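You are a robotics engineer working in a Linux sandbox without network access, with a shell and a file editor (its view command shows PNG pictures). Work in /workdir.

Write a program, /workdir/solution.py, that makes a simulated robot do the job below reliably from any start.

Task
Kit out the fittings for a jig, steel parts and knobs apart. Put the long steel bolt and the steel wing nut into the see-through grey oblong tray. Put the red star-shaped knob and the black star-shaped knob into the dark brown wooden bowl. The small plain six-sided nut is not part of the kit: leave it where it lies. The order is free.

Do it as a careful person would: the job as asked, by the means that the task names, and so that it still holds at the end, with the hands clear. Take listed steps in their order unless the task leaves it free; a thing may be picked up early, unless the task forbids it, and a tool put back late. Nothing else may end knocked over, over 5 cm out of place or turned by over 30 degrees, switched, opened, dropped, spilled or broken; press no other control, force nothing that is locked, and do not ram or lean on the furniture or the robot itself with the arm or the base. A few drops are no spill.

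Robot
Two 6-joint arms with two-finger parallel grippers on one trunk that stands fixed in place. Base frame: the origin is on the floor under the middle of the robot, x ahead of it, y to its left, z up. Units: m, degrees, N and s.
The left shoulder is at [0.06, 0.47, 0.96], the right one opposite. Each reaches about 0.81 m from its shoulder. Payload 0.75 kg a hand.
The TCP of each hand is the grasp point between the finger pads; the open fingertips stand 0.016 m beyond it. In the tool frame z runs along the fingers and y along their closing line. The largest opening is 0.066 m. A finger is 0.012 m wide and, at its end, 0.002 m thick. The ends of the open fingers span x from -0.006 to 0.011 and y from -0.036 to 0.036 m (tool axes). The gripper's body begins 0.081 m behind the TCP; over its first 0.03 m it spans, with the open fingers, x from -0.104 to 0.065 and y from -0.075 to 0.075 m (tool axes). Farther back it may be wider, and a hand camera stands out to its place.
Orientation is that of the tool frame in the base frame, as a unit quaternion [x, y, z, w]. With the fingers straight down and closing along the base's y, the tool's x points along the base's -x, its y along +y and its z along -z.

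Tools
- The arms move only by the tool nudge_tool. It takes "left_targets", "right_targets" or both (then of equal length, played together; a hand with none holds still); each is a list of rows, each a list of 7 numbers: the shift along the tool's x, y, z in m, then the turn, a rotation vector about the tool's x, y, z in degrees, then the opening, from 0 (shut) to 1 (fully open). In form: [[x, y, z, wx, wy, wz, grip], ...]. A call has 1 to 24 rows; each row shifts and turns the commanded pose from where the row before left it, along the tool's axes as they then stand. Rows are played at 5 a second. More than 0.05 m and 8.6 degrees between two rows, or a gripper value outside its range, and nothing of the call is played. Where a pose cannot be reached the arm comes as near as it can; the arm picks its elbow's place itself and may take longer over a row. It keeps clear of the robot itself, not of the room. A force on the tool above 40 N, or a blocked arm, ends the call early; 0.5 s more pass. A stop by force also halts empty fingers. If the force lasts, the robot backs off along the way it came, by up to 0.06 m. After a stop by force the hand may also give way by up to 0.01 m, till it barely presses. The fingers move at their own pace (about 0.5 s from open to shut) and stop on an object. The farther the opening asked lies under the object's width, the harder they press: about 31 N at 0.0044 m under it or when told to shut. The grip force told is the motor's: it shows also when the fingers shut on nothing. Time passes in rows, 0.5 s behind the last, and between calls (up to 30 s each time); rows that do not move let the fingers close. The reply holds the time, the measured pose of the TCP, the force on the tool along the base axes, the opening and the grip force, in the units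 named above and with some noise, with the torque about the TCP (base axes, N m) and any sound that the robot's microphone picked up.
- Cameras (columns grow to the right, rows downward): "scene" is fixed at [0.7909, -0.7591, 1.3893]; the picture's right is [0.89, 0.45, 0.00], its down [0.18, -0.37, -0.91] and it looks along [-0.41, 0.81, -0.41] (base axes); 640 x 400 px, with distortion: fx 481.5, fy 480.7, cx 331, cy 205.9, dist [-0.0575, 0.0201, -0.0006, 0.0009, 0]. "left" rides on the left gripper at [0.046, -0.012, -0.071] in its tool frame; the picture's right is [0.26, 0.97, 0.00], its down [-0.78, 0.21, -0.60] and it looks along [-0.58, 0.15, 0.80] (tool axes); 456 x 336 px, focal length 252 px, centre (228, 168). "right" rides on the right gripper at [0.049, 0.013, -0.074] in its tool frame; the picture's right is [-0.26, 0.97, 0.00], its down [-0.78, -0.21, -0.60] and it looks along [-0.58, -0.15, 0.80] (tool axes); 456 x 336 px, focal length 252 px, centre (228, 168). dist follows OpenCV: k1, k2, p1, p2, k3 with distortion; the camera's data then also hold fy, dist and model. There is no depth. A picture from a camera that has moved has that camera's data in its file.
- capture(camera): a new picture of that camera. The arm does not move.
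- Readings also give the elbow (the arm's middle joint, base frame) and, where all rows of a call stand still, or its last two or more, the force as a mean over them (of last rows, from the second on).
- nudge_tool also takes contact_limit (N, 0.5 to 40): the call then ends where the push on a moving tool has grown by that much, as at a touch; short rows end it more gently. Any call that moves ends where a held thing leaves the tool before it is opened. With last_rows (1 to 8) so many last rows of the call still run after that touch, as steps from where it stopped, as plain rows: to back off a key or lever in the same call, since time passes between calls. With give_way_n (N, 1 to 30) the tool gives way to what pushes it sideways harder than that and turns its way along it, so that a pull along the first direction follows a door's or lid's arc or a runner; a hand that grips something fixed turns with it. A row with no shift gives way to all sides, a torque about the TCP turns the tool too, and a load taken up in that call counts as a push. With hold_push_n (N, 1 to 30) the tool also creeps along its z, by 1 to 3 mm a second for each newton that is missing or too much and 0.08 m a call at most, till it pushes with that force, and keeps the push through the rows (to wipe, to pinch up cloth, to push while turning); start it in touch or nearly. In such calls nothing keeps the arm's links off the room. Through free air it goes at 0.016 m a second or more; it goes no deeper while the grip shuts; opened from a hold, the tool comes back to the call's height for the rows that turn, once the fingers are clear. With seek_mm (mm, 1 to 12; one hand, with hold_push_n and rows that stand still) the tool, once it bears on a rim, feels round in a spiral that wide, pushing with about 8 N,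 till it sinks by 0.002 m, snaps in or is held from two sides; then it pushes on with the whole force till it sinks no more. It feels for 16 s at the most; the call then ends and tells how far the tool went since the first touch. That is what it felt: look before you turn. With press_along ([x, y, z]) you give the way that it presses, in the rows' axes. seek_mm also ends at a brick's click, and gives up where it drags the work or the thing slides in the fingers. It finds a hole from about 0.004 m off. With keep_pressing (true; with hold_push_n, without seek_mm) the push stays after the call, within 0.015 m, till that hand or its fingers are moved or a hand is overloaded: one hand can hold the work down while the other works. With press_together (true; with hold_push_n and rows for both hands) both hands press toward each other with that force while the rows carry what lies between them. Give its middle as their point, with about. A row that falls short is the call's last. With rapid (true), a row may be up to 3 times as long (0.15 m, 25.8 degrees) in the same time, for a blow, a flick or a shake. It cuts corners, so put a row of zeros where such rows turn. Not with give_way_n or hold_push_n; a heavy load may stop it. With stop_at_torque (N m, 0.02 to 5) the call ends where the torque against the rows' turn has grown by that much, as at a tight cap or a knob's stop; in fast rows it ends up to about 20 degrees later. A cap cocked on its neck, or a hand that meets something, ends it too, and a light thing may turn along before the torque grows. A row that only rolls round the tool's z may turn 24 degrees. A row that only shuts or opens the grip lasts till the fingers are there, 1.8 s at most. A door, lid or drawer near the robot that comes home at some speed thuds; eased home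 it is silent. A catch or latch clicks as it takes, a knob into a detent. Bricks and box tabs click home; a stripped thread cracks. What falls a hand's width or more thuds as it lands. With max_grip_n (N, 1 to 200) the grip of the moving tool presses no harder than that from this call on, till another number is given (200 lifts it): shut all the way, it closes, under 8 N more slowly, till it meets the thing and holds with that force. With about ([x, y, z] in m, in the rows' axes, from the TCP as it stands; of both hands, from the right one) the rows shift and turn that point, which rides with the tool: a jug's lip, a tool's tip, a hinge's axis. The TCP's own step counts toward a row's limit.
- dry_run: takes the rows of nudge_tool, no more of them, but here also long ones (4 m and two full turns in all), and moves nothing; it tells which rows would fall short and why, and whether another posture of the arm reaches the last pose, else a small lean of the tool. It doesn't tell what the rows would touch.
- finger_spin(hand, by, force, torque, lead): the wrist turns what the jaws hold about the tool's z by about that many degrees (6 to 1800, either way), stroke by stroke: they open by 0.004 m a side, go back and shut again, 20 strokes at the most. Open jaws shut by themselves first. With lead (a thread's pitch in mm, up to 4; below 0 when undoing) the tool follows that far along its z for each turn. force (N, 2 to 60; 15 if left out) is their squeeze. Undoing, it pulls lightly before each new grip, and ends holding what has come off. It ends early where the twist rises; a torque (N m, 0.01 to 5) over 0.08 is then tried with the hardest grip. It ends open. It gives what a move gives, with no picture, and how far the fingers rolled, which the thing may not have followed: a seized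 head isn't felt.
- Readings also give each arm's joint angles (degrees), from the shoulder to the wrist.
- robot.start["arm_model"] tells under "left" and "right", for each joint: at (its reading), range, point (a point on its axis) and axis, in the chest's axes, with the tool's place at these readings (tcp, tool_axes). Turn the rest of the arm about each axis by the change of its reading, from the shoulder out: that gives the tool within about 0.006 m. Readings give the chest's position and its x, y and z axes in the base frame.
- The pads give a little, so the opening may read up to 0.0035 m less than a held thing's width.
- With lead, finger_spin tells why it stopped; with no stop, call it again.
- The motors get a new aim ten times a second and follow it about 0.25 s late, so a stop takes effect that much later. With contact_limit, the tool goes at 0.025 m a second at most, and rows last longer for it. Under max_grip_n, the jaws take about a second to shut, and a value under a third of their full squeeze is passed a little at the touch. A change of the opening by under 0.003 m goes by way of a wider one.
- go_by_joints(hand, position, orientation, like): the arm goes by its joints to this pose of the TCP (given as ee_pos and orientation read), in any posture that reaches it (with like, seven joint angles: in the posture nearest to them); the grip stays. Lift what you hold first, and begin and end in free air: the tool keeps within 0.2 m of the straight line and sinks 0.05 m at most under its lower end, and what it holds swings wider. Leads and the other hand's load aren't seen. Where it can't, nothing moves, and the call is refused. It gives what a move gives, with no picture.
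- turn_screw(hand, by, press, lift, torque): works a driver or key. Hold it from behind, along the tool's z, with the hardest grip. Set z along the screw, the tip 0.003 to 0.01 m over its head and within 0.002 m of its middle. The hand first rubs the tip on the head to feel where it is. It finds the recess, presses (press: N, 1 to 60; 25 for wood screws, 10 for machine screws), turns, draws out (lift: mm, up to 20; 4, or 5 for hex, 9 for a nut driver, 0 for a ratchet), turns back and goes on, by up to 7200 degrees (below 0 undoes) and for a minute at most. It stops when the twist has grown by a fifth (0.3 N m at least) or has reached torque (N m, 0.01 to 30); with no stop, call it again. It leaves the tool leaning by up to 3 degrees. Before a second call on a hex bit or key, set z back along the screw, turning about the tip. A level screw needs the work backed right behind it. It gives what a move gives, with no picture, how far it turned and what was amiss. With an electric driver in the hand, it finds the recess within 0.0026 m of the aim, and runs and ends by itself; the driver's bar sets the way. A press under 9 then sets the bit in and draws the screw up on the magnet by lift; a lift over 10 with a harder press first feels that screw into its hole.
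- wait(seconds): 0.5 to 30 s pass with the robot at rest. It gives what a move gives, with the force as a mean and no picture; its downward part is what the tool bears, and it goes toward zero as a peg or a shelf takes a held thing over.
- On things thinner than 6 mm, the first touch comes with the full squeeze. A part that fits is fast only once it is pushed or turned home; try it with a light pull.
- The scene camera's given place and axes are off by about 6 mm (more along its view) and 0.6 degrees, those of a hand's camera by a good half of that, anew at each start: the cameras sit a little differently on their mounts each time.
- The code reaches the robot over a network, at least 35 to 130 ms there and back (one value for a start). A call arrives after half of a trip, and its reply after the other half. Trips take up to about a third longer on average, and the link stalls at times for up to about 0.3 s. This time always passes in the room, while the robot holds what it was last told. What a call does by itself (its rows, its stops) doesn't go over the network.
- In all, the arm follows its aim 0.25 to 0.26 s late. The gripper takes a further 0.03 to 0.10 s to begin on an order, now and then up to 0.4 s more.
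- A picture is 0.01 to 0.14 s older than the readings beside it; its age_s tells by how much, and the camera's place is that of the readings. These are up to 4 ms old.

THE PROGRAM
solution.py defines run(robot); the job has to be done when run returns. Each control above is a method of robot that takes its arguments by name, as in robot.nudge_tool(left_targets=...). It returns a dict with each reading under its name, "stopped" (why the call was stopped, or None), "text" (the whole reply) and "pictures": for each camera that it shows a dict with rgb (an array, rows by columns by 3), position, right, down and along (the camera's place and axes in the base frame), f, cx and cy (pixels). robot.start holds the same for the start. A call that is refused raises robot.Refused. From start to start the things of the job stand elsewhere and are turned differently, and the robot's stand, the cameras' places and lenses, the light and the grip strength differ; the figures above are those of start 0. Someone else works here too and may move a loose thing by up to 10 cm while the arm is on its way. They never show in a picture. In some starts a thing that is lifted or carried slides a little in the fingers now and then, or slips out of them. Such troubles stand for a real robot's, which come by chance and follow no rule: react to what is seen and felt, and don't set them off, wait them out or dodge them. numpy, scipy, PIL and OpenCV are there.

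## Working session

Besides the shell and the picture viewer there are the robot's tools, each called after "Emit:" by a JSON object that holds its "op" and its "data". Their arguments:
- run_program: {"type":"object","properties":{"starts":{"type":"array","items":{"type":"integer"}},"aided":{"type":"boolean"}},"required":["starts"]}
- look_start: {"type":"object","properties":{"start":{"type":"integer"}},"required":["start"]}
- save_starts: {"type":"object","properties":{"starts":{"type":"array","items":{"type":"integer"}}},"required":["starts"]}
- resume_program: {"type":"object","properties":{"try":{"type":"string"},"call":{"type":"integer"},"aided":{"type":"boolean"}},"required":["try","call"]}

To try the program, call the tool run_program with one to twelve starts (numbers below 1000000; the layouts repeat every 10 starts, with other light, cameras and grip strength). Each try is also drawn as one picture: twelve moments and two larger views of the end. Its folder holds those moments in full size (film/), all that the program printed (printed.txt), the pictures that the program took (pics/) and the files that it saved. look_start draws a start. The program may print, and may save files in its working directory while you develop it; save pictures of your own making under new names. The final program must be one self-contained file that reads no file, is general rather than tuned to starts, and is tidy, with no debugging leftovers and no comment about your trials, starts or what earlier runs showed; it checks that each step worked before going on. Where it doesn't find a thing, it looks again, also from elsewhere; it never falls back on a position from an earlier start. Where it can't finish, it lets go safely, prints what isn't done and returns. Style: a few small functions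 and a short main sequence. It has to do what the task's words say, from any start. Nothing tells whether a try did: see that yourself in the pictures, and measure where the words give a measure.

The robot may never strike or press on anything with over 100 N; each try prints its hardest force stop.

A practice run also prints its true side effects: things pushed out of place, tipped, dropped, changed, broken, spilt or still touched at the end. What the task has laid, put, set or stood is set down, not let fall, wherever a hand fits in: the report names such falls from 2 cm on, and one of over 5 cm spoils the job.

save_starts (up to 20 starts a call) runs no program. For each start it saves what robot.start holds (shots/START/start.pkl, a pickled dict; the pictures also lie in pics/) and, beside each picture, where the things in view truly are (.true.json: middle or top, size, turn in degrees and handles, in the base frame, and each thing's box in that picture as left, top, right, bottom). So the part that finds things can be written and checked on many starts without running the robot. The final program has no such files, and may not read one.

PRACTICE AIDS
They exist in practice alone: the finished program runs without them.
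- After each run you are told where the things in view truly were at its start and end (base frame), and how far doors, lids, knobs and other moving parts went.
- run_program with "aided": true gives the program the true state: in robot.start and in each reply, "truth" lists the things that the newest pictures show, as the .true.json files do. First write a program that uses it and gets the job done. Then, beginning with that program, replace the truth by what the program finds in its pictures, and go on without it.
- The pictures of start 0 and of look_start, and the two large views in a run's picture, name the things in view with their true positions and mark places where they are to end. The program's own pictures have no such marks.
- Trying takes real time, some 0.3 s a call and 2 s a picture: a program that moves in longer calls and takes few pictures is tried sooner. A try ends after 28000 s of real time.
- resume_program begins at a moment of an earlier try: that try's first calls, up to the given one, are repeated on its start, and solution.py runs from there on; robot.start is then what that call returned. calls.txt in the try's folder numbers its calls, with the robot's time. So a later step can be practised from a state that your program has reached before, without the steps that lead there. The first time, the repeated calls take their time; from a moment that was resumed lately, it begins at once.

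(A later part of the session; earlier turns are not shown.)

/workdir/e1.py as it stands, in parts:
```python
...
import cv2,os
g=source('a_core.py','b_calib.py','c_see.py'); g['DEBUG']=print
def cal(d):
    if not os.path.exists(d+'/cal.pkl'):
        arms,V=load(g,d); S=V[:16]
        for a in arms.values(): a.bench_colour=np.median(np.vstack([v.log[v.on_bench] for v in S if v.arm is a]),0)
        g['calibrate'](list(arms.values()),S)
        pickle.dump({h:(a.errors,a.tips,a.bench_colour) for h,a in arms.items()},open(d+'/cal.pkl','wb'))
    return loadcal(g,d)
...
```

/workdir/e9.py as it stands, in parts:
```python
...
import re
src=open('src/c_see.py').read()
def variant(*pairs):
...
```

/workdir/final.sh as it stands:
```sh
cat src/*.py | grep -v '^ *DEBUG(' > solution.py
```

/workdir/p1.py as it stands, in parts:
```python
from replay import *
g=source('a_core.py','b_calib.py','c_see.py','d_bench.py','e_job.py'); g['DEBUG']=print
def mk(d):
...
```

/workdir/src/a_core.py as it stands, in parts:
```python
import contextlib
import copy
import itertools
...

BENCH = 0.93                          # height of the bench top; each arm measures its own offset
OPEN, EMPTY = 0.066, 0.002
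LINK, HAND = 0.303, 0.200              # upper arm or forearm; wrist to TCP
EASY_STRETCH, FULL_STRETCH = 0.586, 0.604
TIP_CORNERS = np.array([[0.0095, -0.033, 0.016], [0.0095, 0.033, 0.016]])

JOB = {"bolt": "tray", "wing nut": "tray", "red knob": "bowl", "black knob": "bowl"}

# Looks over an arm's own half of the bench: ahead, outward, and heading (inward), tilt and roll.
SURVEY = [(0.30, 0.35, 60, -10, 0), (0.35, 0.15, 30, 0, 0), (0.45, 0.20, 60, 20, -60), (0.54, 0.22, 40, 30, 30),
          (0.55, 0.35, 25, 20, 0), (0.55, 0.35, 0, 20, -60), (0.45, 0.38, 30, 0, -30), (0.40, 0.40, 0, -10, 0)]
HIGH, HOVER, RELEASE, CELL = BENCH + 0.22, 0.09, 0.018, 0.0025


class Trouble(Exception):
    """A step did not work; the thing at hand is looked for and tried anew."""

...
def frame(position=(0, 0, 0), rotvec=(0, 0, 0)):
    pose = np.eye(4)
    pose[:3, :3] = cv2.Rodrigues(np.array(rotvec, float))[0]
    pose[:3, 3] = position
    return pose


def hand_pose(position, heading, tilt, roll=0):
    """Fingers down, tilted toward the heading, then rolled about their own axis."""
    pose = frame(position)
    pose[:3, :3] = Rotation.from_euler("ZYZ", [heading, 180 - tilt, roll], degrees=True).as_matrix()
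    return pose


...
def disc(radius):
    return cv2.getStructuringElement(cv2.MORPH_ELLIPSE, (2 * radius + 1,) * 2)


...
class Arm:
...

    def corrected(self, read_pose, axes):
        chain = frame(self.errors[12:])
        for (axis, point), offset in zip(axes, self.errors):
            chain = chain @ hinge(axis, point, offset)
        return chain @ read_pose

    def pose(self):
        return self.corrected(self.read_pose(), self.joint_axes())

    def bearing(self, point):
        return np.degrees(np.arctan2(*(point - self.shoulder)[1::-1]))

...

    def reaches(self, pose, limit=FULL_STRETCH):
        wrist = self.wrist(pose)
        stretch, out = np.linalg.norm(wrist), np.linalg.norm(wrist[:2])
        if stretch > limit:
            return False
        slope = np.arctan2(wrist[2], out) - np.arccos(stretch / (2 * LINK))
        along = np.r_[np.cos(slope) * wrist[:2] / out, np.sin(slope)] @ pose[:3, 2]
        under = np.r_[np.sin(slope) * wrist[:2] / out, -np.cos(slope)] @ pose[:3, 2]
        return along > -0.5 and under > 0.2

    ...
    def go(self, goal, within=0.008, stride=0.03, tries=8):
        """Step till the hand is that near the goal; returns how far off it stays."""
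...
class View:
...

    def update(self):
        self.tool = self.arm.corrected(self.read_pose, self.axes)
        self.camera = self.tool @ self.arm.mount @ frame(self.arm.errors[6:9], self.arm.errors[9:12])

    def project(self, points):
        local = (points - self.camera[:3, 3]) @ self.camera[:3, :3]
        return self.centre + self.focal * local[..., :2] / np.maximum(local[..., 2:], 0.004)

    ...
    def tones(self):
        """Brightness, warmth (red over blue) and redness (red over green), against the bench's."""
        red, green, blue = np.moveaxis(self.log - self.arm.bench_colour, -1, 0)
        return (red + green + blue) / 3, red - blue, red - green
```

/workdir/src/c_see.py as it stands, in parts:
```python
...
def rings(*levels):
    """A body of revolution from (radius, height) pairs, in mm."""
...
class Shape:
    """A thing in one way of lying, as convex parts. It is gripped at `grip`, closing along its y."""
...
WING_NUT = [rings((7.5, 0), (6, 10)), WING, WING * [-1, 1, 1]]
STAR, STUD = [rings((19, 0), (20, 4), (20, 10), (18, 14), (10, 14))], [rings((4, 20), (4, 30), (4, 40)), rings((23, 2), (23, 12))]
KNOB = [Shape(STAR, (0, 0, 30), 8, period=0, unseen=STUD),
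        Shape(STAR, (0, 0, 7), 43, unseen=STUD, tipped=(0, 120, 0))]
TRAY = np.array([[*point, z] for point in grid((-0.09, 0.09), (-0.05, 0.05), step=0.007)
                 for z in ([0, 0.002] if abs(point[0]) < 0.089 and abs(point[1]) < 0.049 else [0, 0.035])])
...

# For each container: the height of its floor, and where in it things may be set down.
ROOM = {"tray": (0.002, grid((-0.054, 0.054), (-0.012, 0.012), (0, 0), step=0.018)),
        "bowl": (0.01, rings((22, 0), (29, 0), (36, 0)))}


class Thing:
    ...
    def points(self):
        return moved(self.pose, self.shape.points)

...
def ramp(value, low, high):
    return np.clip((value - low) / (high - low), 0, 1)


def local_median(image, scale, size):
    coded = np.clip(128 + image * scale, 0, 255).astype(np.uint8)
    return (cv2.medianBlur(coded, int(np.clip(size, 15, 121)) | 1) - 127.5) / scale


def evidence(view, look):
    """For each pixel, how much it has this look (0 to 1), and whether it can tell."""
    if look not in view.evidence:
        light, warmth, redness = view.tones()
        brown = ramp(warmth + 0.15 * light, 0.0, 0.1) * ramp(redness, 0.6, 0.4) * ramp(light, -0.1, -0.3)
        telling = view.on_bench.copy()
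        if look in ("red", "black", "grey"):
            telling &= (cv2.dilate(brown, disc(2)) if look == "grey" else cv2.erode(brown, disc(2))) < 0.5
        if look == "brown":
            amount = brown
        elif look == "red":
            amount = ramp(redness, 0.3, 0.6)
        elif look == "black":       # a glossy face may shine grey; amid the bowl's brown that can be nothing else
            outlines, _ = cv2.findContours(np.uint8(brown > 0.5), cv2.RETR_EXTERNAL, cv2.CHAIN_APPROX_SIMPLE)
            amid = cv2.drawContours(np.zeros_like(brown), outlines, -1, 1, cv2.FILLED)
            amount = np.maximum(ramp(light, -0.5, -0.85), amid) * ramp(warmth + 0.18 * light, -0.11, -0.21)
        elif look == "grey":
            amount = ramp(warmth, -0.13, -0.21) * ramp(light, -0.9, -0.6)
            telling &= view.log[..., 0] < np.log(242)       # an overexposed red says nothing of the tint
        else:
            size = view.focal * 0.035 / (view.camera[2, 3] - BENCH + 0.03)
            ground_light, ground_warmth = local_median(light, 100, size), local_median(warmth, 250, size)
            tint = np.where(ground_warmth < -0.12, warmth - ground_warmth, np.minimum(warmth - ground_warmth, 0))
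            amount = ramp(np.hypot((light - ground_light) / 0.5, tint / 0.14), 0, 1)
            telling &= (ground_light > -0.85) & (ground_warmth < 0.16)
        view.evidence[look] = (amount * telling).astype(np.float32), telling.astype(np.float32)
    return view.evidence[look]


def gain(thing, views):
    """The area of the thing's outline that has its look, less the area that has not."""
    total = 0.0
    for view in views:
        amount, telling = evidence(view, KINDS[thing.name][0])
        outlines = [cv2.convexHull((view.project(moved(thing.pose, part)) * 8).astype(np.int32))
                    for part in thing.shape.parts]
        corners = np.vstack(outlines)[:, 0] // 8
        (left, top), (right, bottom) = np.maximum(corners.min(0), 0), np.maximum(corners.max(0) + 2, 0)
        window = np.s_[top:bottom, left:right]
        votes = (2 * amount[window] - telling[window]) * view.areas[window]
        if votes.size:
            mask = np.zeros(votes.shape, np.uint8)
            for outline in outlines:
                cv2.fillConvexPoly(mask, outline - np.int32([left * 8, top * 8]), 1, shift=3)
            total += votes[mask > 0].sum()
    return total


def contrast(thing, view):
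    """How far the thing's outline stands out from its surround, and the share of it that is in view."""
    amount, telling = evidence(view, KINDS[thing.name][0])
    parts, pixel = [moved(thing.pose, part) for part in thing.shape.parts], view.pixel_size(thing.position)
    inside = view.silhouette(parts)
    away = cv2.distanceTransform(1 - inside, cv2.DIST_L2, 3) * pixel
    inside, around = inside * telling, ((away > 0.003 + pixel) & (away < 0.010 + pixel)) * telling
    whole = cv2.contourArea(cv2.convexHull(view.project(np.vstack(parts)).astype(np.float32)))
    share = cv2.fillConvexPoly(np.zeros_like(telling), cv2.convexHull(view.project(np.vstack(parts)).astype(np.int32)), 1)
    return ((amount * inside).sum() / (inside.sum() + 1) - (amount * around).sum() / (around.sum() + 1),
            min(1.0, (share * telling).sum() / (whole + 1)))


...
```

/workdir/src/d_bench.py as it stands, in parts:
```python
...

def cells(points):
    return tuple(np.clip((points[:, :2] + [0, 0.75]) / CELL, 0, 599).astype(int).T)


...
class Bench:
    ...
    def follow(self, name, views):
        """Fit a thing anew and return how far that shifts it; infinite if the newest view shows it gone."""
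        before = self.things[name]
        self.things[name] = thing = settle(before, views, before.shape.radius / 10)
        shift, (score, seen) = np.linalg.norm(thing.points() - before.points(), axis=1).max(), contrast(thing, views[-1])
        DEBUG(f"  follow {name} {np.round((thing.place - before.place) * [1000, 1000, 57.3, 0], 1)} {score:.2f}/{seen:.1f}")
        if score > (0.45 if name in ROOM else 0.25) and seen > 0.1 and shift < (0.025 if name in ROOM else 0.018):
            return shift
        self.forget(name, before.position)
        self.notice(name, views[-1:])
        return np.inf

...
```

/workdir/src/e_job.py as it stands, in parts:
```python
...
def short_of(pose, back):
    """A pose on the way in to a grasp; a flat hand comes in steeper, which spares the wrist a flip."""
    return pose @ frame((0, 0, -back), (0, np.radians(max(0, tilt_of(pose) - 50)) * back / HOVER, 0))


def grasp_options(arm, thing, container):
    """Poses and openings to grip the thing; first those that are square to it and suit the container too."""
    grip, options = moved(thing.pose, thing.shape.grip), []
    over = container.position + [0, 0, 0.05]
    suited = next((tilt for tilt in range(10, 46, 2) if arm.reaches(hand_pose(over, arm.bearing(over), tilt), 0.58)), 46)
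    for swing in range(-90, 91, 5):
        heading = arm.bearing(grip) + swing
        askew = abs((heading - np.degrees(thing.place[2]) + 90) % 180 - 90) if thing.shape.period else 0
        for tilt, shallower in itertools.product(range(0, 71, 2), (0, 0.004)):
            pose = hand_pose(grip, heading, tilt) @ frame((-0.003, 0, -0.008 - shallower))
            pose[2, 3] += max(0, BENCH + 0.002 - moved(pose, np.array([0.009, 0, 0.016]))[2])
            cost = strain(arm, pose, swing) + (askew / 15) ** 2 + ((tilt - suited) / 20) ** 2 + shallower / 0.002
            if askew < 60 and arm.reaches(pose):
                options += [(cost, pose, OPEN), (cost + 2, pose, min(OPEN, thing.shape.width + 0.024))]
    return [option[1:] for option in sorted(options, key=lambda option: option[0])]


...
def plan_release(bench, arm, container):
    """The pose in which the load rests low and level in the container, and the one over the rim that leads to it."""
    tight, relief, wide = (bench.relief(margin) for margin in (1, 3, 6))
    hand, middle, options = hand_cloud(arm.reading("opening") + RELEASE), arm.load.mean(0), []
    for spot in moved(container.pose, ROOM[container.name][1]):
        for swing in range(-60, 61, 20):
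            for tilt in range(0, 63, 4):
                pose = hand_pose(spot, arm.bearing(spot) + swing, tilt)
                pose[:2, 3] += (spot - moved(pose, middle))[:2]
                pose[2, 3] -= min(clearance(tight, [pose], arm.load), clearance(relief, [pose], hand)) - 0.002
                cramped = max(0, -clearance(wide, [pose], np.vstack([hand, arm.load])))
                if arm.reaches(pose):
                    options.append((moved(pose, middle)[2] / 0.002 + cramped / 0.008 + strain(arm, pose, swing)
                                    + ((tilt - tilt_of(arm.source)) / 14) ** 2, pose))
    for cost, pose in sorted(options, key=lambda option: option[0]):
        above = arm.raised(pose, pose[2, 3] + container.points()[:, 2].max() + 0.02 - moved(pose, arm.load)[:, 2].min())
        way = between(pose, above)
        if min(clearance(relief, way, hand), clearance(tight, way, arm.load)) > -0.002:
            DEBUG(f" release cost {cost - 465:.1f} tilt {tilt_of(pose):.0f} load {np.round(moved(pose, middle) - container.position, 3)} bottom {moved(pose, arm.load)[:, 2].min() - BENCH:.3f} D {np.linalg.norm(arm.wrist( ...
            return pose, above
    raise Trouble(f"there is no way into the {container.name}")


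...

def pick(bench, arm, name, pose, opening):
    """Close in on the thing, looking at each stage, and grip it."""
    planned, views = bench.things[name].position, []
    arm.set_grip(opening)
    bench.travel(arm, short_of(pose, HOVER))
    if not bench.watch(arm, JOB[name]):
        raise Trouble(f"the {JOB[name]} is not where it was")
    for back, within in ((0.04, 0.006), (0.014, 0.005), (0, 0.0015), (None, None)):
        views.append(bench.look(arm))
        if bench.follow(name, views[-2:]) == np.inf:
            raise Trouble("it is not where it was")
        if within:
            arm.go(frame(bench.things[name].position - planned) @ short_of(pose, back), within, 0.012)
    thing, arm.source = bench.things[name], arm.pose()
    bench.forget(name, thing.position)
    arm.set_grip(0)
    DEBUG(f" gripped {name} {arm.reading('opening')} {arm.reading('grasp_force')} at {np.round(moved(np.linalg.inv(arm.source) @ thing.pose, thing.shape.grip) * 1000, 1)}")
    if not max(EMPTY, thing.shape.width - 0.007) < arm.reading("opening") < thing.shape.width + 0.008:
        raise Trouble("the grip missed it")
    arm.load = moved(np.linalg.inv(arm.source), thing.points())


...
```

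```bash
cd /workdir; cp -r src src_bak14; python3 - <<'E'
def edit(f,*pairs):
    s=open('src/'+f).read()
    for a,b in pairs:
        assert s.count(a)==1,(f,a,s.count(a))
        s=s.replace(a,b)
    open('src/'+f,'w').write(s)

edit('a_core.py',
('import contextlib\n','''"""Kit out a jig: the bolt and the wing nut go into the tray, the two star knobs into the bowl.

Both hand cameras survey the bench. Their overlapping views give the errors of the arms' readings, and the things are
found by fitting their shapes to the views. Each part is then gripped, set down in its container and seen to lie there.
"""
import contextlib
'''),
('''BENCH = 0.93                          # height of the bench top; each arm measures its own offset
OPEN, EMPTY = 0.066, 0.002
LINK, HAND = 0.303, 0.200              # upper arm or forearm; wrist to TCP
EASY_STRETCH, FULL_STRETCH = 0.586, 0.604
TIP_CORNERS = np.array([[0.0095, -0.033, 0.016], [0.0095, 0.033, 0.016]])

JOB = {"bolt": "tray", "wing nut": "tray", "red knob": "bowl", "black knob": "bowl"}
''','''JOB = {"bolt": "tray", "wing nut": "tray", "red knob": "bowl", "black knob": "bowl"}

BENCH = 0.93                                # height of the bench top; each arm measures its own offset
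HIGH = BENCH + 0.22                         # height for surveying and resting
HOVER = 0.09                                # length of the way in to a grasp
OPEN, EMPTY, RELEASE = 0.066, 0.002, 0.018  # full opening; opening when shut on nothing; extra opening to let go
LINK, HAND = 0.303, 0.200                   # upper arm or forearm; wrist to TCP
EASY_STRETCH, FULL_STRETCH = 0.586, 0.604   # from shoulder to wrist
TIP_CORNERS = np.array([[0.0095, -0.033, 0.016], [0.0095, 0.033, 0.016]])
'''),
('HIGH, HOVER, RELEASE, CELL = BENCH + 0.22, 0.09, 0.018, 0.0025\n',''),
('''    def reaches(self, pose, limit=FULL_STRETCH):
''','''    def reaches(self, pose, limit=FULL_STRETCH):
        """Whether the pose is in reach, with the hand bent down from the forearm but not too far."""
'''),
('''    def corrected(self, read_pose, axes):
''','''    def corrected(self, read_pose, axes):
        """Where the tool truly is when it is read at this pose."""
'''),
('''    def update(self):
''','''    def update(self):
        """Place the camera by the arm's errors as they are now known."""
'''),
)

edit('c_see.py',
('''STAR, STUD = [rings((19, 0), (20, 4), (20, 10), (18, 14), (10, 14))], [rings((4, 20), (4, 30), (4, 40)), rings((23, 2), (23, 12))]
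KNOB = [Shape(STAR, (0, 0, 30), 8, period=0, unseen=STUD),
        Shape(STAR, (0, 0, 7), 43, unseen=STUD, tipped=(0, 120, 0))]
''','''STAR = [rings((19, 0), (20, 4), (20, 10), (18, 14), (10, 14))]
STUD_AND_POINTS = [rings((4, 20), (4, 30), (4, 40)), rings((23, 2), (23, 12))]
KNOB = [Shape(STAR, (0, 0, 30), 8, period=0, unseen=STUD_AND_POINTS),
        Shape(STAR, (0, 0, 7), 43, unseen=STUD_AND_POINTS, tipped=(0, 120, 0))]
'''),
('''}


# For each container''','''}

# For each container'''),
('''    whole = cv2.contourArea(cv2.convexHull(view.project(np.vstack(parts)).astype(np.float32)))
    share = cv2.fillConvexPoly(np.zeros_like(telling), cv2.convexHull(view.project(np.vstack(parts)).astype(np.int32)), 1)
    return ((amount * inside).sum() / (inside.sum() + 1) - (amount * around).sum() / (around.sum() + 1),
            min(1.0, (share * telling).sum() / (whole + 1)))
''','''    hull = cv2.convexHull(view.project(np.vstack(parts)).astype(np.float32))
    shown = cv2.fillConvexPoly(np.zeros_like(telling), hull.astype(np.int32), 1) * telling
    return ((amount * inside).sum() / (inside.sum() + 1) - (amount * around).sum() / (around.sum() + 1),
            min(1.0, shown.sum() / (cv2.contourArea(hull) + 1)))
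'''))
s=open('src/c_see.py').read()
a=s.index('def evidence('); b=s.index('def gain(')
s=s[:a]+'''def brown(view):
    light, warmth, redness = view.tones()
    return ramp(warmth + 0.15 * light, 0.0, 0.1) * ramp(redness, 0.6, 0.4) * ramp(light, -0.1, -0.3), True


def red(view):
    return ramp(view.tones()[2], 0.3, 0.6), cv2.erode(brown(view)[0], disc(2)) < 0.5


def black(view):
    """Dark and without tint. A glossy face may shine grey, which counts too where it lies amid the bowl's brown."""
    (light, warmth, _), wood = view.tones(), brown(view)[0]
    outlines, _ = cv2.findContours(np.uint8(wood > 0.5), cv2.RETR_EXTERNAL, cv2.CHAIN_APPROX_SIMPLE)
    dark = np.maximum(ramp(light, -0.5, -0.85), cv2.drawContours(np.zeros_like(wood), outlines, -1, 1, cv2.FILLED))
    return dark * ramp(warmth + 0.18 * light, -0.11, -0.21), cv2.erode(wood, disc(2)) < 0.5


def grey(view):
    """Cooler than the bench; that cannot be told in front of the bowl, nor where the picture is overexposed."""
    light, warmth, _ = view.tones()
    telling = (cv2.dilate(brown(view)[0], disc(2)) < 0.5) & (view.log[..., 0] < np.log(242))
    return ramp(warmth, -0.13, -0.21) * ramp(light, -0.9, -0.6), telling


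def steel(view):
    """Steel mirrors the room, so it is whatever differs from the bench or the tray around it."""
    (light, warmth, _), size = view.tones(), view.focal * 0.035 / (view.camera[2, 3] - BENCH + 0.03)
    ground_light, ground_warmth = local_median(light, 100, size), local_median(warmth, 250, size)
    tint = np.where(ground_warmth < -0.12, warmth - ground_warmth, np.minimum(warmth - ground_warmth, 0))
    amount = ramp(np.hypot((light - ground_light) / 0.5, tint / 0.14), 0, 1)
    return amount, (ground_light > -0.85) & (ground_warmth < 0.16)


LOOKS = {"brown": brown, "red": red, "black": black, "grey": grey, "steel": steel}


def evidence(view, look):
    """For each pixel, how much it has this look (0 to 1), and whether it can tell."""
    if look not in view.evidence:
        amount, telling = LOOKS[look](view)
        telling = (view.on_bench & telling).astype(np.float32)
        view.evidence[look] = (amount * telling).astype(np.float32), telling
    return view.evidence[look]


'''+s[b:]
open('src/c_see.py','w').write(s)

edit('d_bench.py',
('''def cells(points):''','''CELL = 0.0025


def cells(points):'''),
('''        shift, (score, seen) = np.linalg.norm(thing.points() - before.points(), axis=1).max(), contrast(thing, views[-1])
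''','''        shift = np.linalg.norm(thing.points() - before.points(), axis=1).max()
        score, seen = contrast(thing, views[-1])
'''))

edit('e_job.py',
('''    suited = next((tilt for tilt in range(10, 46, 2) if arm.reaches(hand_pose(over, arm.bearing(over), tilt), 0.58)), 46)
''','''    suited = min((tilt for tilt in range(10, 46, 2) if arm.reaches(hand_pose(over, arm.bearing(over), tilt), 0.58)),
                 default=46)
'''),
('for cost, pose in sorted(options','for _, pose in sorted(options'),
('release cost {cost - 465:.1f}','release cost {_ - 465:.1f}'),
('''def pick(bench, arm, name, pose, opening):''','''def track(bench, arm, name, views):
    """Take one more view of the thing before the hand, and return where it now is."""
    views.append(bench.look(arm))
    if bench.follow(name, views[-2:]) == np.inf:
        raise Trouble("it is not where it was")
    return bench.things[name]


def pick(bench, arm, name, pose, opening):'''),
('''    for back, within in ((0.04, 0.006), (0.014, 0.005), (0, 0.0015), (None, None)):
        views.append(bench.look(arm))
        if bench.follow(name, views[-2:]) == np.inf:
            raise Trouble("it is not where it was")
        if within:
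            arm.go(frame(bench.things[name].position - planned) @ short_of(pose, back), within, 0.012)
    thing, arm.source = bench.things[name], arm.pose()
''','''    for back, within in ((0.04, 0.006), (0.014, 0.005), (0, 0.0015)):
        arm.go(frame(track(bench, arm, name, views).position - planned) @ short_of(pose, back), within, 0.012)
    thing, arm.source = track(bench, arm, name, views), arm.pose()
'''))
s=open('src/a_core.py').read()
s=s.replace('''        red, green, blue = np.moveaxis(self.log - self.arm.bench_colour, -1, 0)
        return (red + green + blue) / 3, red - blue, red - green''','''        r, g, b = np.moveaxis(self.log - self.arm.bench_colour, -1, 0)
        return (r + g + b) / 3, r - b, r - g''')
open('src/a_core.py','w').write(s)
E
sh final.sh; awk 'length>120{print FILENAME":"FNR": "$0}' solution.py; cat > e12.py <<'E'
from e1 import *
old={}; exec('\n'.join(open('src_bak14/'+f).read() for f in('a_core.py','b_calib.py','c_see.py')),old)
arms,V=cal('runs/014_start8'); worst=0
for v in V[::3]:
    for look in g['LOOKS']:
        v.evidence={}; a=old['evidence'](v,look); v.evidence={}; b=g['evidence'](v,look)
        worst=max(worst,abs(a[0]-b[0]).max(),abs(a[1]-b[1]).max())
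    for name,p in(('tray',(.403,-.12,-.5,0)),('bowl',(.53,.085,0,0))):
        t=g['Thing'](name,g['KINDS'][name][1][0],p); worst=max(worst,abs(np.array(old['contrast'](t,v))-g['contrast'](t,v)).max()/10)
print(worst)
E
python3 e12.py; sed -n '/^# -* the bench/,$p' solution.py
```

```text
0.0017238676
# ---------------------------------------------------------------- the bench

CELL = 0.0025


def cells(points):
    return tuple(np.clip((points[:, :2] + [0, 0.75]) / CELL, 0, 599).astype(int).T)


def clearance(relief, poses, cloud):
    """The least height of the cloud over the relief, in any of the poses."""
    points = np.vstack([moved(pose, cloud) for pose in poses])
    return np.min(points[:, 2] - relief[cells(points)])


def gap(points, others):
    return KDTree(points).query(others)[0].min()


class Bench:
    """The arms, and what their cameras have shown of the bench and the things on it."""

    def __init__(self, arms):
        self.arms, self.things, self.hints = arms, {}, {}
        self.views = [view for arm in arms for view in survey(arm)]
        self.matches = calibrate(arms, self.views)
        self.front, self.right, self.left = extent(self.views)
        for name in KINDS:
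            if name not in self.things:
                self.notice(name, self.views)

    def other(self, arm):
        return self.arms[arm is self.arms[0]]

    def look(self, arm):
        view = View(arm, self.other(arm))
        refine(view, self.views, self.matches)
        return view

    def look_at(self, spot, distance, swing=0):
        """A view of the spot, by the empty hand that is best placed for it."""
        arm = min(self.arms, key=lambda arm: (arm.load is not None, 2 * np.linalg.norm(spot - arm.shoulder)
                                              + np.linalg.norm(spot - arm.pose()[:3, 3])))
        pose = arm.look_pose(spot, distance, swing)
        self.make_way(arm, [pose], spot)
        self.travel(arm, pose)
        return self.look(arm)

    def is_placed(self, name):
        thing, container = self.things.get(name), self.things.get(JOB[name])
        return bool(thing and container and container.covers(thing.position, 0.006))

    def forget(self, name, spot):
        """Strike a thing from what is known, keeping only where to begin looking for it."""
        self.things.pop(name, None)
        self.hints[name] = np.r_[spot[:2], BENCH]

    def note(self, thing):
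        """Keep a thing that has been found; what was laid into it has come along."""
        self.things[thing.name] = thing
        for name, inside in self.things.items():
            if JOB.get(name) == thing.name and inside.place[3] > 0:
                self.things[name] = inside.shifted(thing.position - self.hints[thing.name])

    def bears(self, point):
        return point[0] > self.front + 0.01 and self.right + 0.02 < point[1] < self.left - 0.02

    def notice(self, name, views):
        """Note the thing, and its kin that are not known yet, if the views show them clearly on the bench."""
        known = list(self.things.values()) if len(kin(name)) > 1 else []
        for thing in recognise(kin(name), views, known, self.bears):
            if thing.name not in self.things and thing.score * min(thing.seen, 1) > 0.5:
                self.note(thing)

    def notice_inside(self, name, views, expected=()):
        """The same for a thing in its container: several views must agree, unless it lies where it is expected."""
        container = self.things.get(JOB.get(name))
        if container is None or name in self.things:
            return
        known = [self.things[other] for other in kin(name) if other in self.things]
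        found = recognise([name], views, known, lambda point: container.covers(point, 0.006),
                          ROOM[container.name][0], expected)
        misses = [min((np.linalg.norm(thing.middle() - spot) for spot in expected), default=1) for thing in found]
        for miss, thing in sorted(zip(misses, found), key=lambda pair: pair[0]):
            if thing.score > 0.35 and thing.seen > (0.2 if miss < 0.04 else 1.8):
                self.things.setdefault(name, thing)

    def find(self, name):
        """The thing; one that is not known is looked for from three sides where it last was, and then all over."""
        if name in self.things:
            return self.things[name]
        spots = list(grid((0.45, 0.7), (-0.3, 0.3), (BENCH, BENCH), step=0.26))
        spots += [thing.position for thing in self.things.values() if thing.name == JOB.get(name)]
        if name in self.hints:
            spots = sorted(spots + [self.hints[name]], key=lambda spot: np.linalg.norm(spot - self.hints[name]))
        for spot in spots:
            views = []
            for swing in (0, 35, -35):
                views.append(self.look_at(spot, 0.26 + 1.5 * KINDS[name][1][0].radius, swing))
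                self.notice(name, views)
                if len(views) == 3:
                    self.notice_inside(name, views)
                if name in self.things:
                    return self.things[name]
        raise Lost(f"the {name} is nowhere to be seen")

    def follow(self, name, views):
        """Fit a thing anew and return how far that shifts it; infinite if the newest view shows it gone."""
        before = self.things[name]
        self.things[name] = thing = settle(before, views, before.shape.radius / 10)
        shift = np.linalg.norm(thing.points() - before.points(), axis=1).max()
        score, seen = contrast(thing, views[-1])
        if score > (0.45 if name in ROOM else 0.25) and seen > 0.1 and shift < (0.025 if name in ROOM else 0.018):
            return shift
        self.forget(name, before.position)
        self.notice(name, views[-1:])
        return np.inf

    def relief(self, margin=3, without=None):
        """Heights to keep above: the things, widened by a margin in cells, and whatever stands at the sides."""
        relief = np.full((600, 600), BENCH, np.float32)
        for name, thing in self.things.items():
            if name != without:
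                np.maximum.at(relief, cells(thing.points()), thing.points()[:, 2])
        (front, _), (right, left) = cells(np.array([[self.front + 0.03, self.right], [0, self.left]]))
        relief[front:, :right] = relief[front:, left:] = HIGH - 0.02
        return cv2.erode(cv2.dilate(relief, disc(margin + 2)), disc(2))

    def travel(self, arm, goal):
        """Up, over and down to the goal; high enough for the tallest thing, wherever it may stand by now."""
        start, cloud = arm.pose(), hand_cloud(arm.reading("opening"))
        if np.allclose(goal, start, atol=0.008):
            return
        relief = np.maximum(self.relief(), BENCH + BOWL[:, 2].max())
        cloud = cloud if arm.load is None else np.vstack([cloud, arm.load])
        for height in np.arange(BENCH, HIGH, 0.01):
            way = [arm.raised(start, height), arm.raised(goal, height)]
            if clearance(relief, between(*way, 25), cloud) > 0.02:
                break
        for pose in way + [goal]:
            if not np.allclose(pose, arm.pose(), atol=0.008):
                arm.go(pose, stride=0.03 if arm.load is None else 0.02)

    def make_way(self, arm, poses, spot):
        """Take the other arm clear of the way through these poses: to overlook the spot if it can, else to rest."""
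        other, taken = self.other(arm), arm.footprint(between(arm.pose(), poses[0]) + poses)
        places = [other.look_pose(spot, distance, least_tilt=30) for distance in (0.47, 0.55)]
        for place in places if other.load is None else [other.pose()]:
            passing = other.footprint(between(other.pose(), place))
            if gap(taken, other.footprint([place])) > 0.04 and gap(arm.footprint([arm.pose()]), passing) > 0.025:
                return self.travel(other, place)
        self.travel(other, other.rest_pose())

    def watch(self, arm, name, within=0.012):
        """Whether the container is about where it is thought to be, for all that the other hand's camera shows."""
        before, view = self.things[name], View(self.other(arm), arm)
        if contrast(before, view)[1] < 0.2 or self.follow(name, [view]) < within:
            self.things[name] = before
        return self.things.get(name) is before


# ---------------------------------------------------------------- planning

def strain(arm, pose, swing):
    """How awkward a pose is for the arm, with room to lift from it."""
    return (swing / 60) ** 2 + (max(0, np.linalg.norm(arm.wrist(pose) + [0, 0, 0.04]) - 0.575) / 0.014) ** 2


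def short_of(pose, back):
    """A pose on the way in to a grasp; a flat hand comes in steeper, which spares the wrist a flip."""
    return pose @ frame((0, 0, -back), (0, np.radians(max(0, tilt_of(pose) - 50)) * back / HOVER, 0))


def grasp_options(arm, thing, container):
    """Poses and openings to grip the thing; first those that are square to it and suit the container too."""
    grip, options = moved(thing.pose, thing.shape.grip), []
    over = container.position + [0, 0, 0.05]
    suited = min((tilt for tilt in range(10, 46, 2) if arm.reaches(hand_pose(over, arm.bearing(over), tilt), 0.58)),
                 default=46)
    for swing in range(-90, 91, 5):
        heading = arm.bearing(grip) + swing
        askew = abs((heading - np.degrees(thing.place[2]) + 90) % 180 - 90) if thing.shape.period else 0
        for tilt, shallower in itertools.product(range(0, 71, 2), (0, 0.004)):
            pose = hand_pose(grip, heading, tilt) @ frame((-0.003, 0, -0.008 - shallower))
            pose[2, 3] += max(0, BENCH + 0.002 - moved(pose, np.array([0.009, 0, 0.016]))[2])
            cost = strain(arm, pose, swing) + (askew / 15) ** 2 + ((tilt - suited) / 20) ** 2 + shallower / 0.002
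            if askew < 60 and arm.reaches(pose):
                options += [(cost, pose, OPEN), (cost + 2, pose, min(OPEN, thing.shape.width + 0.024))]
    return [option[1:] for option in sorted(options, key=lambda option: option[0])]


def plan_grasp(bench, thing, container):
    """The arm, pose and opening to grip the thing with a clear way in and out; the nearer arm if it can."""
    ends = np.array([thing.position, container.position])
    arms = sorted(bench.arms, key=lambda arm: np.linalg.norm(ends - arm.shoulder, axis=1).max())
    arms = [arm for arm in arms if np.linalg.norm(container.position - arm.shoulder) < 0.8]
    for margin in (3, 1):
        relief = bench.relief(margin, without=thing.name)
        for arm in arms:
            for pose, opening in grasp_options(arm, thing, container):
                way = between(pose, short_of(pose, HOVER), 8) + between(pose, arm.raised(pose, pose[2, 3] + 0.07), 5)
                if clearance(relief, way, hand_cloud(opening, opening / 2)) > 0 and all(map(arm.reaches, way)):
                    return arm, pose, opening
    bench.forget(thing.name, thing.position)
    raise Trouble("neither hand can get at it")


def plan_release(bench, arm, container):
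    """The pose in which the load rests low and level in the container, and the one over the rim that leads to it."""
    tight, relief, wide = (bench.relief(margin) for margin in (1, 3, 6))
    hand, middle, options = hand_cloud(arm.reading("opening") + RELEASE), arm.load.mean(0), []
    for spot in moved(container.pose, ROOM[container.name][1]):
        for swing in range(-60, 61, 20):
            for tilt in range(0, 63, 4):
                pose = hand_pose(spot, arm.bearing(spot) + swing, tilt)
                pose[:2, 3] += (spot - moved(pose, middle))[:2]
                pose[2, 3] -= min(clearance(tight, [pose], arm.load), clearance(relief, [pose], hand)) - 0.002
                cramped = max(0, -clearance(wide, [pose], np.vstack([hand, arm.load])))
                if arm.reaches(pose):
                    options.append((moved(pose, middle)[2] / 0.002 + cramped / 0.008 + strain(arm, pose, swing)
                                    + ((tilt - tilt_of(arm.source)) / 14) ** 2, pose))
    for _, pose in sorted(options, key=lambda option: option[0]):
        above = arm.raised(pose, pose[2, 3] + container.points()[:, 2].max() + 0.02 - moved(pose, arm.load)[:, 2].min())
        way = between(pose, above)
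        if min(clearance(relief, way, hand), clearance(tight, way, arm.load)) > -0.002:
            return pose, above
    raise Trouble(f"there is no way into the {container.name}")


# ---------------------------------------------------------------- the job

def track(bench, arm, name, views):
    """Take one more view of the thing before the hand, and return where it now is."""
    views.append(bench.look(arm))
    if bench.follow(name, views[-2:]) == np.inf:
        raise Trouble("it is not where it was")
    return bench.things[name]


def pick(bench, arm, name, pose, opening):
    """Close in on the thing, looking at each stage, and grip it."""
    planned, views = bench.things[name].position, []
    arm.set_grip(opening)
    bench.travel(arm, short_of(pose, HOVER))
    if not bench.watch(arm, JOB[name]):
        raise Trouble(f"the {JOB[name]} is not where it was")
    for back, within in ((0.04, 0.006), (0.014, 0.005), (0, 0.0015)):
        arm.go(frame(track(bench, arm, name, views).position - planned) @ short_of(pose, back), within, 0.012)
    thing, arm.source = track(bench, arm, name, views), arm.pose()
    bench.forget(name, thing.position)
    arm.set_grip(0)
    if not max(EMPTY, thing.shape.width - 0.007) < arm.reading("opening") < thing.shape.width + 0.008:
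        raise Trouble("the grip missed it")
    arm.load = moved(np.linalg.inv(arm.source), thing.points())


def lower(bench, arm, name):
    """Bring the load down into its container, which the other hand's camera watches; returns the way out."""
    for _ in range(5):
        container = bench.find(JOB[name])
        way = between(*plan_release(bench, arm, container), 4)
        bench.make_way(arm, way[::-1], container.position)
        bench.travel(arm, way[3])
        if bench.watch(arm, container.name):
            arm.go(way[1], 0.005, 0.012, 4)
            arm.go(way[0], 0.003, 0.012, 3)
            if bench.watch(arm, container.name, 0.025):     # a bowl rocks as the load meets its side
                return way[1], way[3]
            arm.go(way[3], stride=0.012)
    raise Trouble(f"the {JOB[name]} does not stay put")


def let_go(arm, way_out):
    """Open the fingers a little, draw them away through the poses, and open them fully."""
    arm.load = None
    arm.set_grip(max(arm.grip, arm.reading("opening") + RELEASE * (arm.grip == 0)))
    for pose in way_out:
        arm.go(pose, 0.006, 0.012)
    arm.set_grip(OPEN)


def transfer(bench, name):
    """Take one thing to its container and set it down there."""
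    thing, container = bench.things[name], bench.things[JOB[name]]
    arm, pose, opening = plan_grasp(bench, thing, container)
    bench.make_way(arm, [short_of(pose, HOVER), pose], container.position)
    pick(bench, arm, name, pose, opening)
    try:
        way_out = lower(bench, arm, name)
    finally:
        if arm.load is None:
            bench.forget(name, arm.pose()[:3, 3])
    laid = thing.shifted(moved(arm.pose(), arm.load.mean(0)) - thing.points().mean(0))
    let_go(arm, way_out)
    bench.things[name] = laid


def confirm(bench, name):
    """Look into the container and check that the thing lies there."""
    spot = bench.things[name].middle()
    view = bench.look_at(spot, 0.22)
    bench.forget(name, spot)
    bench.follow(JOB[name], [view])
    bench.notice_inside(name, [view], [spot])
    if not bench.is_placed(name):
        raise Trouble(f"it is not seen in the {JOB[name]}")


def clear_hands(bench):
    """Set what a hand still holds back where it came from, and lift the hands off the bench, open."""
    for arm in bench.arms:
        if arm.load is not None:
            bench.make_way(arm, [arm.source], arm.source[:3, 3])
            bench.travel(arm, arm.source)
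        if arm.grip < OPEN or arm.pose()[2, 3] < BENCH + 0.06:
            let_go(arm, [arm.raised(arm.pose(), BENCH + 0.1)])


def kit(bench, name):
    """See to it that one thing lies in its container, looking for it anew after any trouble."""
    for _ in range(8):
        try:
            clear_hands(bench)
            bench.find(JOB[name])
            bench.find(name)
            if not bench.is_placed(name):
                transfer(bench, name)
            return confirm(bench, name)
        except Trouble as trouble:
            print(f"{name}: {trouble}")
            if isinstance(trouble, Lost):
                return


def park(bench, arm):
    """Take the hand, empty and open, up and away from the work."""
    try:
        clear_hands(bench)
        bench.travel(arm, arm.rest_pose())
    except Trouble as trouble:
        print(f"parking: {trouble}")


def run(robot):
    bench = Bench([Arm(robot, "right"), Arm(robot, "left")])
    for name in 2 * list(JOB):          # the second round checks that it all still holds
        kit(bench, name)
    for arm in bench.arms:
        park(bench, arm)
    for name in JOB:
        print(f"The {name} is in the {JOB[name]}." if bench.is_placed(name) else
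              f"NOT DONE: the {name} was not seen in the {JOB[name]}.")
```

Emit:
{"op": "run_program", "data": {"starts": [48,49,50,51,52,53]}}

```text
start 48: the program ran to its end; ended at 262 s after 203 calls; force stops 0; side effects: none; picture: runs/015_start48/film.png
truly, at the start (base frame, m): bolt middle [0.485, -0.358, 0.939], turned -124.0 degrees; clear parts tray middle [0.403, -0.12, 0.948], turned -120.0 degrees; wing nut middle [0.424, -0.275, 0.94], turned -156.0 degrees; star knob middle [0.368, 0.223, 0.95], turned -146.0 degrees; turned walnut bowl middle [0.533, 0.088, 0.957], turned 83.0 degrees; star knob middle [0.622, 0.282, 0.95], turned 10.0 degrees
truly, at the end (base frame, m): bolt middle [0.437, -0.145, 0.942], turned -141.0 degrees; clear parts tray middle [0.407, -0.125, 0.948], turned -120.0 degrees; wing nut middle [0.411, -0.115, 0.943], turned -134.0 degrees; star knob middle [0.531, 0.096, 0.956], turned -140.0 degrees; turned walnut bowl middle [0.534, 0.089, 0.957], turned 86.0 degrees; star knob middle [0.512, 0.082, 0.97], turned 11.0 degrees
truly, parts that move: end chest top drawer slides from 0 (shut) to 420 (open) mm: 0 at the start, 0 to 0 on the way, 0 at the end; end chest second drawer slides from 0 (shut) to 420 (open) mm: 0 at the start, 0 to 0 on the way, 0 at the end
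bolt: it is not where it was
The bolt is in the tray.
The wing nut is in the tray.
The red knob is in the bowl.
The black knob is in the bowl.

start 49: the program ran to its end; ended at 276 s after 201 calls; force stops 0; side effects: none; picture: runs/015_start49/film.png
truly, at the start (base frame, m): bolt middle [0.615, -0.397, 0.939], turned 148.0 degrees; clear parts tray middle [0.526, -0.193, 0.947], turned 102.0 degrees; wing nut middle [0.523, -0.378, 0.94], turned 122.0 degrees; star knob middle [0.457, 0.187, 0.95], turned -79.0 degrees; turned walnut bowl middle [0.44, -0.01, 0.957], turned 112.0 degrees; star knob middle [0.624, 0.203, 0.95], turned 12.0 degrees; spare bar lamp middle [0.527, 0.767, 0.941], turned -172.0 degrees
truly, at the end (base frame, m): bolt middle [0.491, -0.2, 0.942], turned -149.0 degrees; clear parts tray middle [0.526, -0.193, 0.947], turned 102.0 degrees; wing nut middle [0.559, -0.185, 0.943], turned -151.0 degrees; star knob middle [0.441, -0.015, 0.956], turned -118.0 degrees; turned walnut bowl middle [0.44, -0.01, 0.957], turned 112.0 degrees; star knob middle [0.431, 0.011, 0.969], turned -35.0 degrees
truly, parts that move: end chest top drawer slides from 0 (shut) to 420 (open) mm: 0 at the start, 0 to 0 on the way, 0 at the end; end chest second drawer slides from 0 (shut) to 420 (open) mm: 0 at the start, 0 to 0 on the way, 0 at the end
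The bolt is in the tray.
The wing nut is in the tray.
The red knob is in the bowl.
The black knob is in the bowl.

start 50: the program ran to its end; ended at 288 s after 227 calls; force stops 0; side effects: none; picture: runs/015_start50/film.png
truly, at the start (base frame, m): bolt middle [0.497, -0.342, 0.939], turned -45.0 degrees; clear parts tray middle [0.593, -0.165, 0.947], turned -107.0 degrees; wing nut middle [0.574, -0.279, 0.94], turned 99.0 degrees; star knob middle [0.459, 0.195, 0.95], turned -117.0 degrees; turned walnut bowl middle [0.522, 0.053, 0.957], turned -168.0 degrees; star knob middle [0.733, 0.203, 0.95], turned 113.0 degrees
truly, at the end (base frame, m): bolt middle [0.567, -0.152, 0.942], turned 51.0 degrees; clear parts tray middle [0.593, -0.165, 0.947], turned -107.0 degrees; wing nut middle [0.62, -0.157, 0.943], turned 29.0 degrees; star knob middle [0.532, 0.049, 0.956], turned -107.0 degrees; turned walnut bowl middle [0.521, 0.053, 0.957], turned -167.0 degrees; star knob middle [0.498, 0.054, 0.968], turned 73.0 degrees
bolt: it slipped out of the fingers
bolt: the tray is not where it was
bolt: it is not where it was
The bolt is in the tray.
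The wing nut is in the tray.
The red knob is in the bowl.
The black knob is in the bowl.

start 51: the program ran to its end; ended at 243 s after 173 calls; force stops 0; side effects: none; picture: runs/015_start51/film.png
truly, at the start (base frame, m): bolt middle [0.56, -0.307, 0.939], turned 88.0 degrees; clear parts tray middle [0.456, -0.003, 0.947], turned -98.0 degrees; wing nut middle [0.61, -0.059, 0.94], turned 32.0 degrees; star knob middle [0.462, 0.32, 0.95], turned -86.0 degrees; turned walnut bowl middle [0.448, 0.198, 0.957], turned -85.0 degrees; star knob middle [0.633, 0.318, 0.95], turned 127.0 degrees
truly, at the end (base frame, m): bolt middle [0.423, 0.01, 0.942], turned 71.0 degrees; clear parts tray middle [0.455, -0.003, 0.947], turned -98.0 degrees; star knob middle [0.462, 0.189, 0.956], turned -77.0 degrees; turned walnut bowl middle [0.448, 0.198, 0.957], turned -85.0 degrees; star knob middle [0.426, 0.206, 0.964], turned 107.0 degrees; end chest top drawer middle [0.514, -0.48, 0.785], slid to 0.0 (shut 0.0, open 0.42)
truly, parts that move: end chest top drawer slides from 0 (shut) to 420 (open) mm: 0 at the start, 0 to 0 on the way, 0 at the end; end chest second drawer slides from 0 (shut) to 420 (open) mm: 0 at the start, 0 to 0 on the way, 0 at the end; end chest third drawer slides from 0 (shut) to 420 (open) mm: 0 at the start, 0 to 0 on the way, 0 at the end
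The bolt is in the tray.
The wing nut is in the tray.
The red knob is in the bowl.
The black knob is in the bowl.

start 52: the program ran to its end; ended at 302 s after 244 calls; force stops 1, the hardest at 40 N; side effects: none; picture: runs/015_start52/film.png
truly, at the start (base frame, m): bolt middle [0.69, -0.302, 0.939], turned -125.0 degrees; clear parts tray middle [0.507, -0.135, 0.947], turned 134.0 degrees; wing nut middle [0.762, -0.178, 0.94], turned 154.0 degrees; star knob middle [0.557, 0.244, 0.95], turned -26.0 degrees; turned walnut bowl middle [0.695, 0.103, 0.957], turned -14.0 degrees; star knob middle [0.793, 0.255, 0.95], turned 40.0 degrees
truly, at the end (base frame, m): bolt middle [0.507, -0.137, 0.942], turned -144.0 degrees; clear parts tray middle [0.506, -0.136, 0.947], turned 134.0 degrees; star knob middle [0.696, 0.097, 0.956], turned -32.0 degrees; turned walnut bowl middle [0.694, 0.103, 0.957], turned -14.0 degrees; star knob middle [0.678, 0.12, 0.97], turned 13.0 degrees
truly, parts that move: end chest top drawer slides from 0 (shut) to 420 (open) mm: 0 at the start, 0 to 0 on the way, 0 at the end; end chest second drawer slides from 0 (shut) to 420 (open) mm: 0 at the start, 0 to 0 on the way, 0 at the end
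wing nut: the grip missed it
wing nut: the grip missed it
The bolt is in the tray.
The wing nut is in the tray.
The red knob is in the bowl.
The black knob is in the bowl.

start 53: the program ran to its end; ended at 250 s after 188 calls; force stops 0; side effects: none; picture: runs/015_start53/film.png
truly, at the start (base frame, m): bolt middle [0.528, -0.238, 0.939], turned -156.0 degrees; clear parts tray middle [0.556, -0.057, 0.947], turned 89.0 degrees; wing nut middle [0.62, -0.184, 0.94], turned 125.0 degrees; star knob middle [0.518, 0.282, 0.95], turned 180.0 degrees; turned walnut bowl middle [0.509, 0.131, 0.957], turned 159.0 degrees; star knob middle [0.683, 0.197, 0.95], turned 94.0 degrees
truly, at the end (base frame, m): bolt middle [0.518, -0.057, 0.942], turned -179.0 degrees; clear parts tray middle [0.555, -0.058, 0.947], turned 90.0 degrees; wing nut middle [0.575, -0.051, 0.943], turned -162.0 degrees; star knob middle [0.514, 0.123, 0.956], turned 152.0 degrees; turned walnut bowl middle [0.509, 0.13, 0.957], turned 160.0 degrees; star knob middle [0.492, 0.151, 0.963], turned 92.0 degrees
truly, parts that move: narrow chest top drawer slides from 0 (shut) to 420 (open) mm: 0 at the start, 0 to 0 on the way, 0 at the end
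The bolt is in the tray.
The wing nut is in the tray.
The red knob is in the bowl.
The black knob is in the bowl.
```

```bash
cd /workdir; ls runs/015_start52/pics | grep png | tr '\n' ' '; echo; ls runs/015_start50/pics | grep png | tr '\n' ' '; echo; ls runs/015_start51/pics | grep png | tr '\n' ' '; sed -n 58,135p runs/015_start52/calls.txt | cut -c1-120 | tr '\n' ';'
```

```text
000_left.png 000_right.png 000_scene.png 002_right.png 005_right.png 007_right.png 010_right.png 012_right.png 014_right.png 017_right.png 019_right.png 023_left.png 025_left.png 028_left.png 030_left.png 033_left.png 035_left.png 037_left.png 040_left.png 051_left.png 052_right.png 054_right.png 057_right.png 064_right.png 071_left.png 075_left.png 085_right.png 093_left.png 094_right.png 096_right.png 099_right.png 101_right.png 114_right.png 122_left.png 123_right.png 126_right.png 128_right.png 131_right.png 144_right.png 152_left.png 153_right.png 155_right.png 157_right.png 163_right.png 170_left.png 173_left.png 183_right.png 190_right.png 191_left.png 193_left.png 195_left.png 197_left.png 203_right.png 209_right.png 218_left.png 225_right.png 226_left.png 228_left.png 230_left.png 233_left.png 240_right.png 245_right.png 255_left.png 262_right.png 266_right.png 271_left.png 274_left.png 
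000_left.png 000_right.png 000_scene.png 002_right.png 004_right.png 007_right.png 009_right.png 012_right.png 014_right.png 016_right.png 019_right.png 022_left.png 025_left.png 027_left.png 030_left.png 032_left.png 034_left.png 037_left.png 039_left.png 048_left.png 049_right.png 051_right.png 053_right.png 056_right.png 068_right.png 078_left.png 080_left.png 081_right.png 084_right.png 092_left.png 093_right.png 095_right.png 098_right.png 100_right.png 106_left.png 112_left.png 124_right.png 129_left.png 130_right.png 133_right.png 135_right.png 138_right.png 146_left.png 151_left.png 162_right.png 169_right.png 170_left.png 172_left.png 174_left.png 176_left.png 181_right.png 186_right.png 195_left.png 203_right.png 204_left.png 206_left.png 208_left.png 210_left.png 217_right.png 222_right.png 232_left.png 238_right.png 243_right.png 250_left.png 254_left.png 
000_left.png 000_right.png 000_scene.png 002_right.png 005_right.png 007_right.png 010_right.png 012_right.png 014_right.png 017_right.png 019_right.png 023_left.png 025_left.png 028_left.png 030_left.png 033_left.png 035_left.png 037_left.png 040_left.png 049_left.png 050_right.png 052_right.png 055_right.png 057_right.png 065_left.png 070_left.png 080_right.png 088_left.png 089_right.png 091_right.png 093_right.png 096_right.png 102_left.png 106_left.png 117_right.png 124_right.png 125_left.png 127_left.png 129_left.png 132_left.png 138_right.png 141_right.png 149_left.png 155_right.png 156_left.png 158_left.png 160_left.png 162_left.png 170_right.png 173_right.png 181_left.png 185_left.png 190_left.png 195_left.png 198_left.png 58 84.1 s nudge_tool;59 84.2 s capture;60 86.0 s nudge_tool;61 87.1 s nudge_tool;62 87.2 s capture;63 88.6 s nudge_tool;64 90.1 s nudge_tool;65 91.5 s nudge_tool;66 92.8 s nudge_tool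;67 93.8 s nudge_tool;68 95.6 s nudge_tool;69 96.5 s nudge_tool;70 96.6 s capture;71 98.5 s nudge_tool;72 99.5 s nudge_tool;73 100.7 s nudge_tool;74 103.0 s nudge_tool;75 104.0 s nudge_tool;76 105.2 s nudge_tool;77 105.2 s capture;78 105.3 s capture;79 107.4 s nudge_tool;80 107.4 s capture;81 108.7 s nudge_tool;82 108.7 s capture;83 110.1 s nudge_tool;84 110.1 s capture;85 111.8 s nudge_tool;86 113.2 s nudge_tool;87 115.7 s nudge_tool;88 116.7 s nudge_tool;89 118.2 s nudge_tool;90 120.5 s nudge_tool;91 121.5 s nudge_tool;92 122.4 s nudge_tool;93 124.2 s nudge_tool;94 125.1 s nudge_tool;95 125.2 s capture;96 128.4 s nudge_tool;97 129.3 s nudge_tool;98 130.5 s nudge_tool;99 131.6 s nudge_tool;100 133.0 s nudge_tool;101 134.0 s nudge_tool;102 134.0 s capture;103 134.1 s capture;104 136.6 s nudge_tool;105 136.7 s capture;106 138.2 s nudge_tool;107 138.2 s capture;108 139.5 s nudge_tool;109 140.6 s nudge_tool;110 140.7 s capture;111 141.6 s nudge_tool;112 142.7 s nudge_tool;113 144.9 s nudge_tool;114 146.2 s nudge_tool;115 147.4 s nudge_tool;116 149.6 s nudge_tool;117 150.5 s nudge_tool;118 151.5 s nudge_tool;119 153.3 s nudge_tool;120 154.2 s nudge_tool;121 154.2 s capture;122 157.5 s nudge_tool;123 158.5 s nudge_tool;124 159.6 s nudge_tool;125 160.8 s nudge_tool;126 162.2 s nudge_tool;127 163.1 s nudge_tool;128 163.2 s capture;129 163.2 s capture;130 165.8 s nudge_tool;131 165.9 s capture;132 167.2 s nudge_tool;133 167.2 s capture;134 168.3 s nudge_tool;135 169.4 s nudge_tool;
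```

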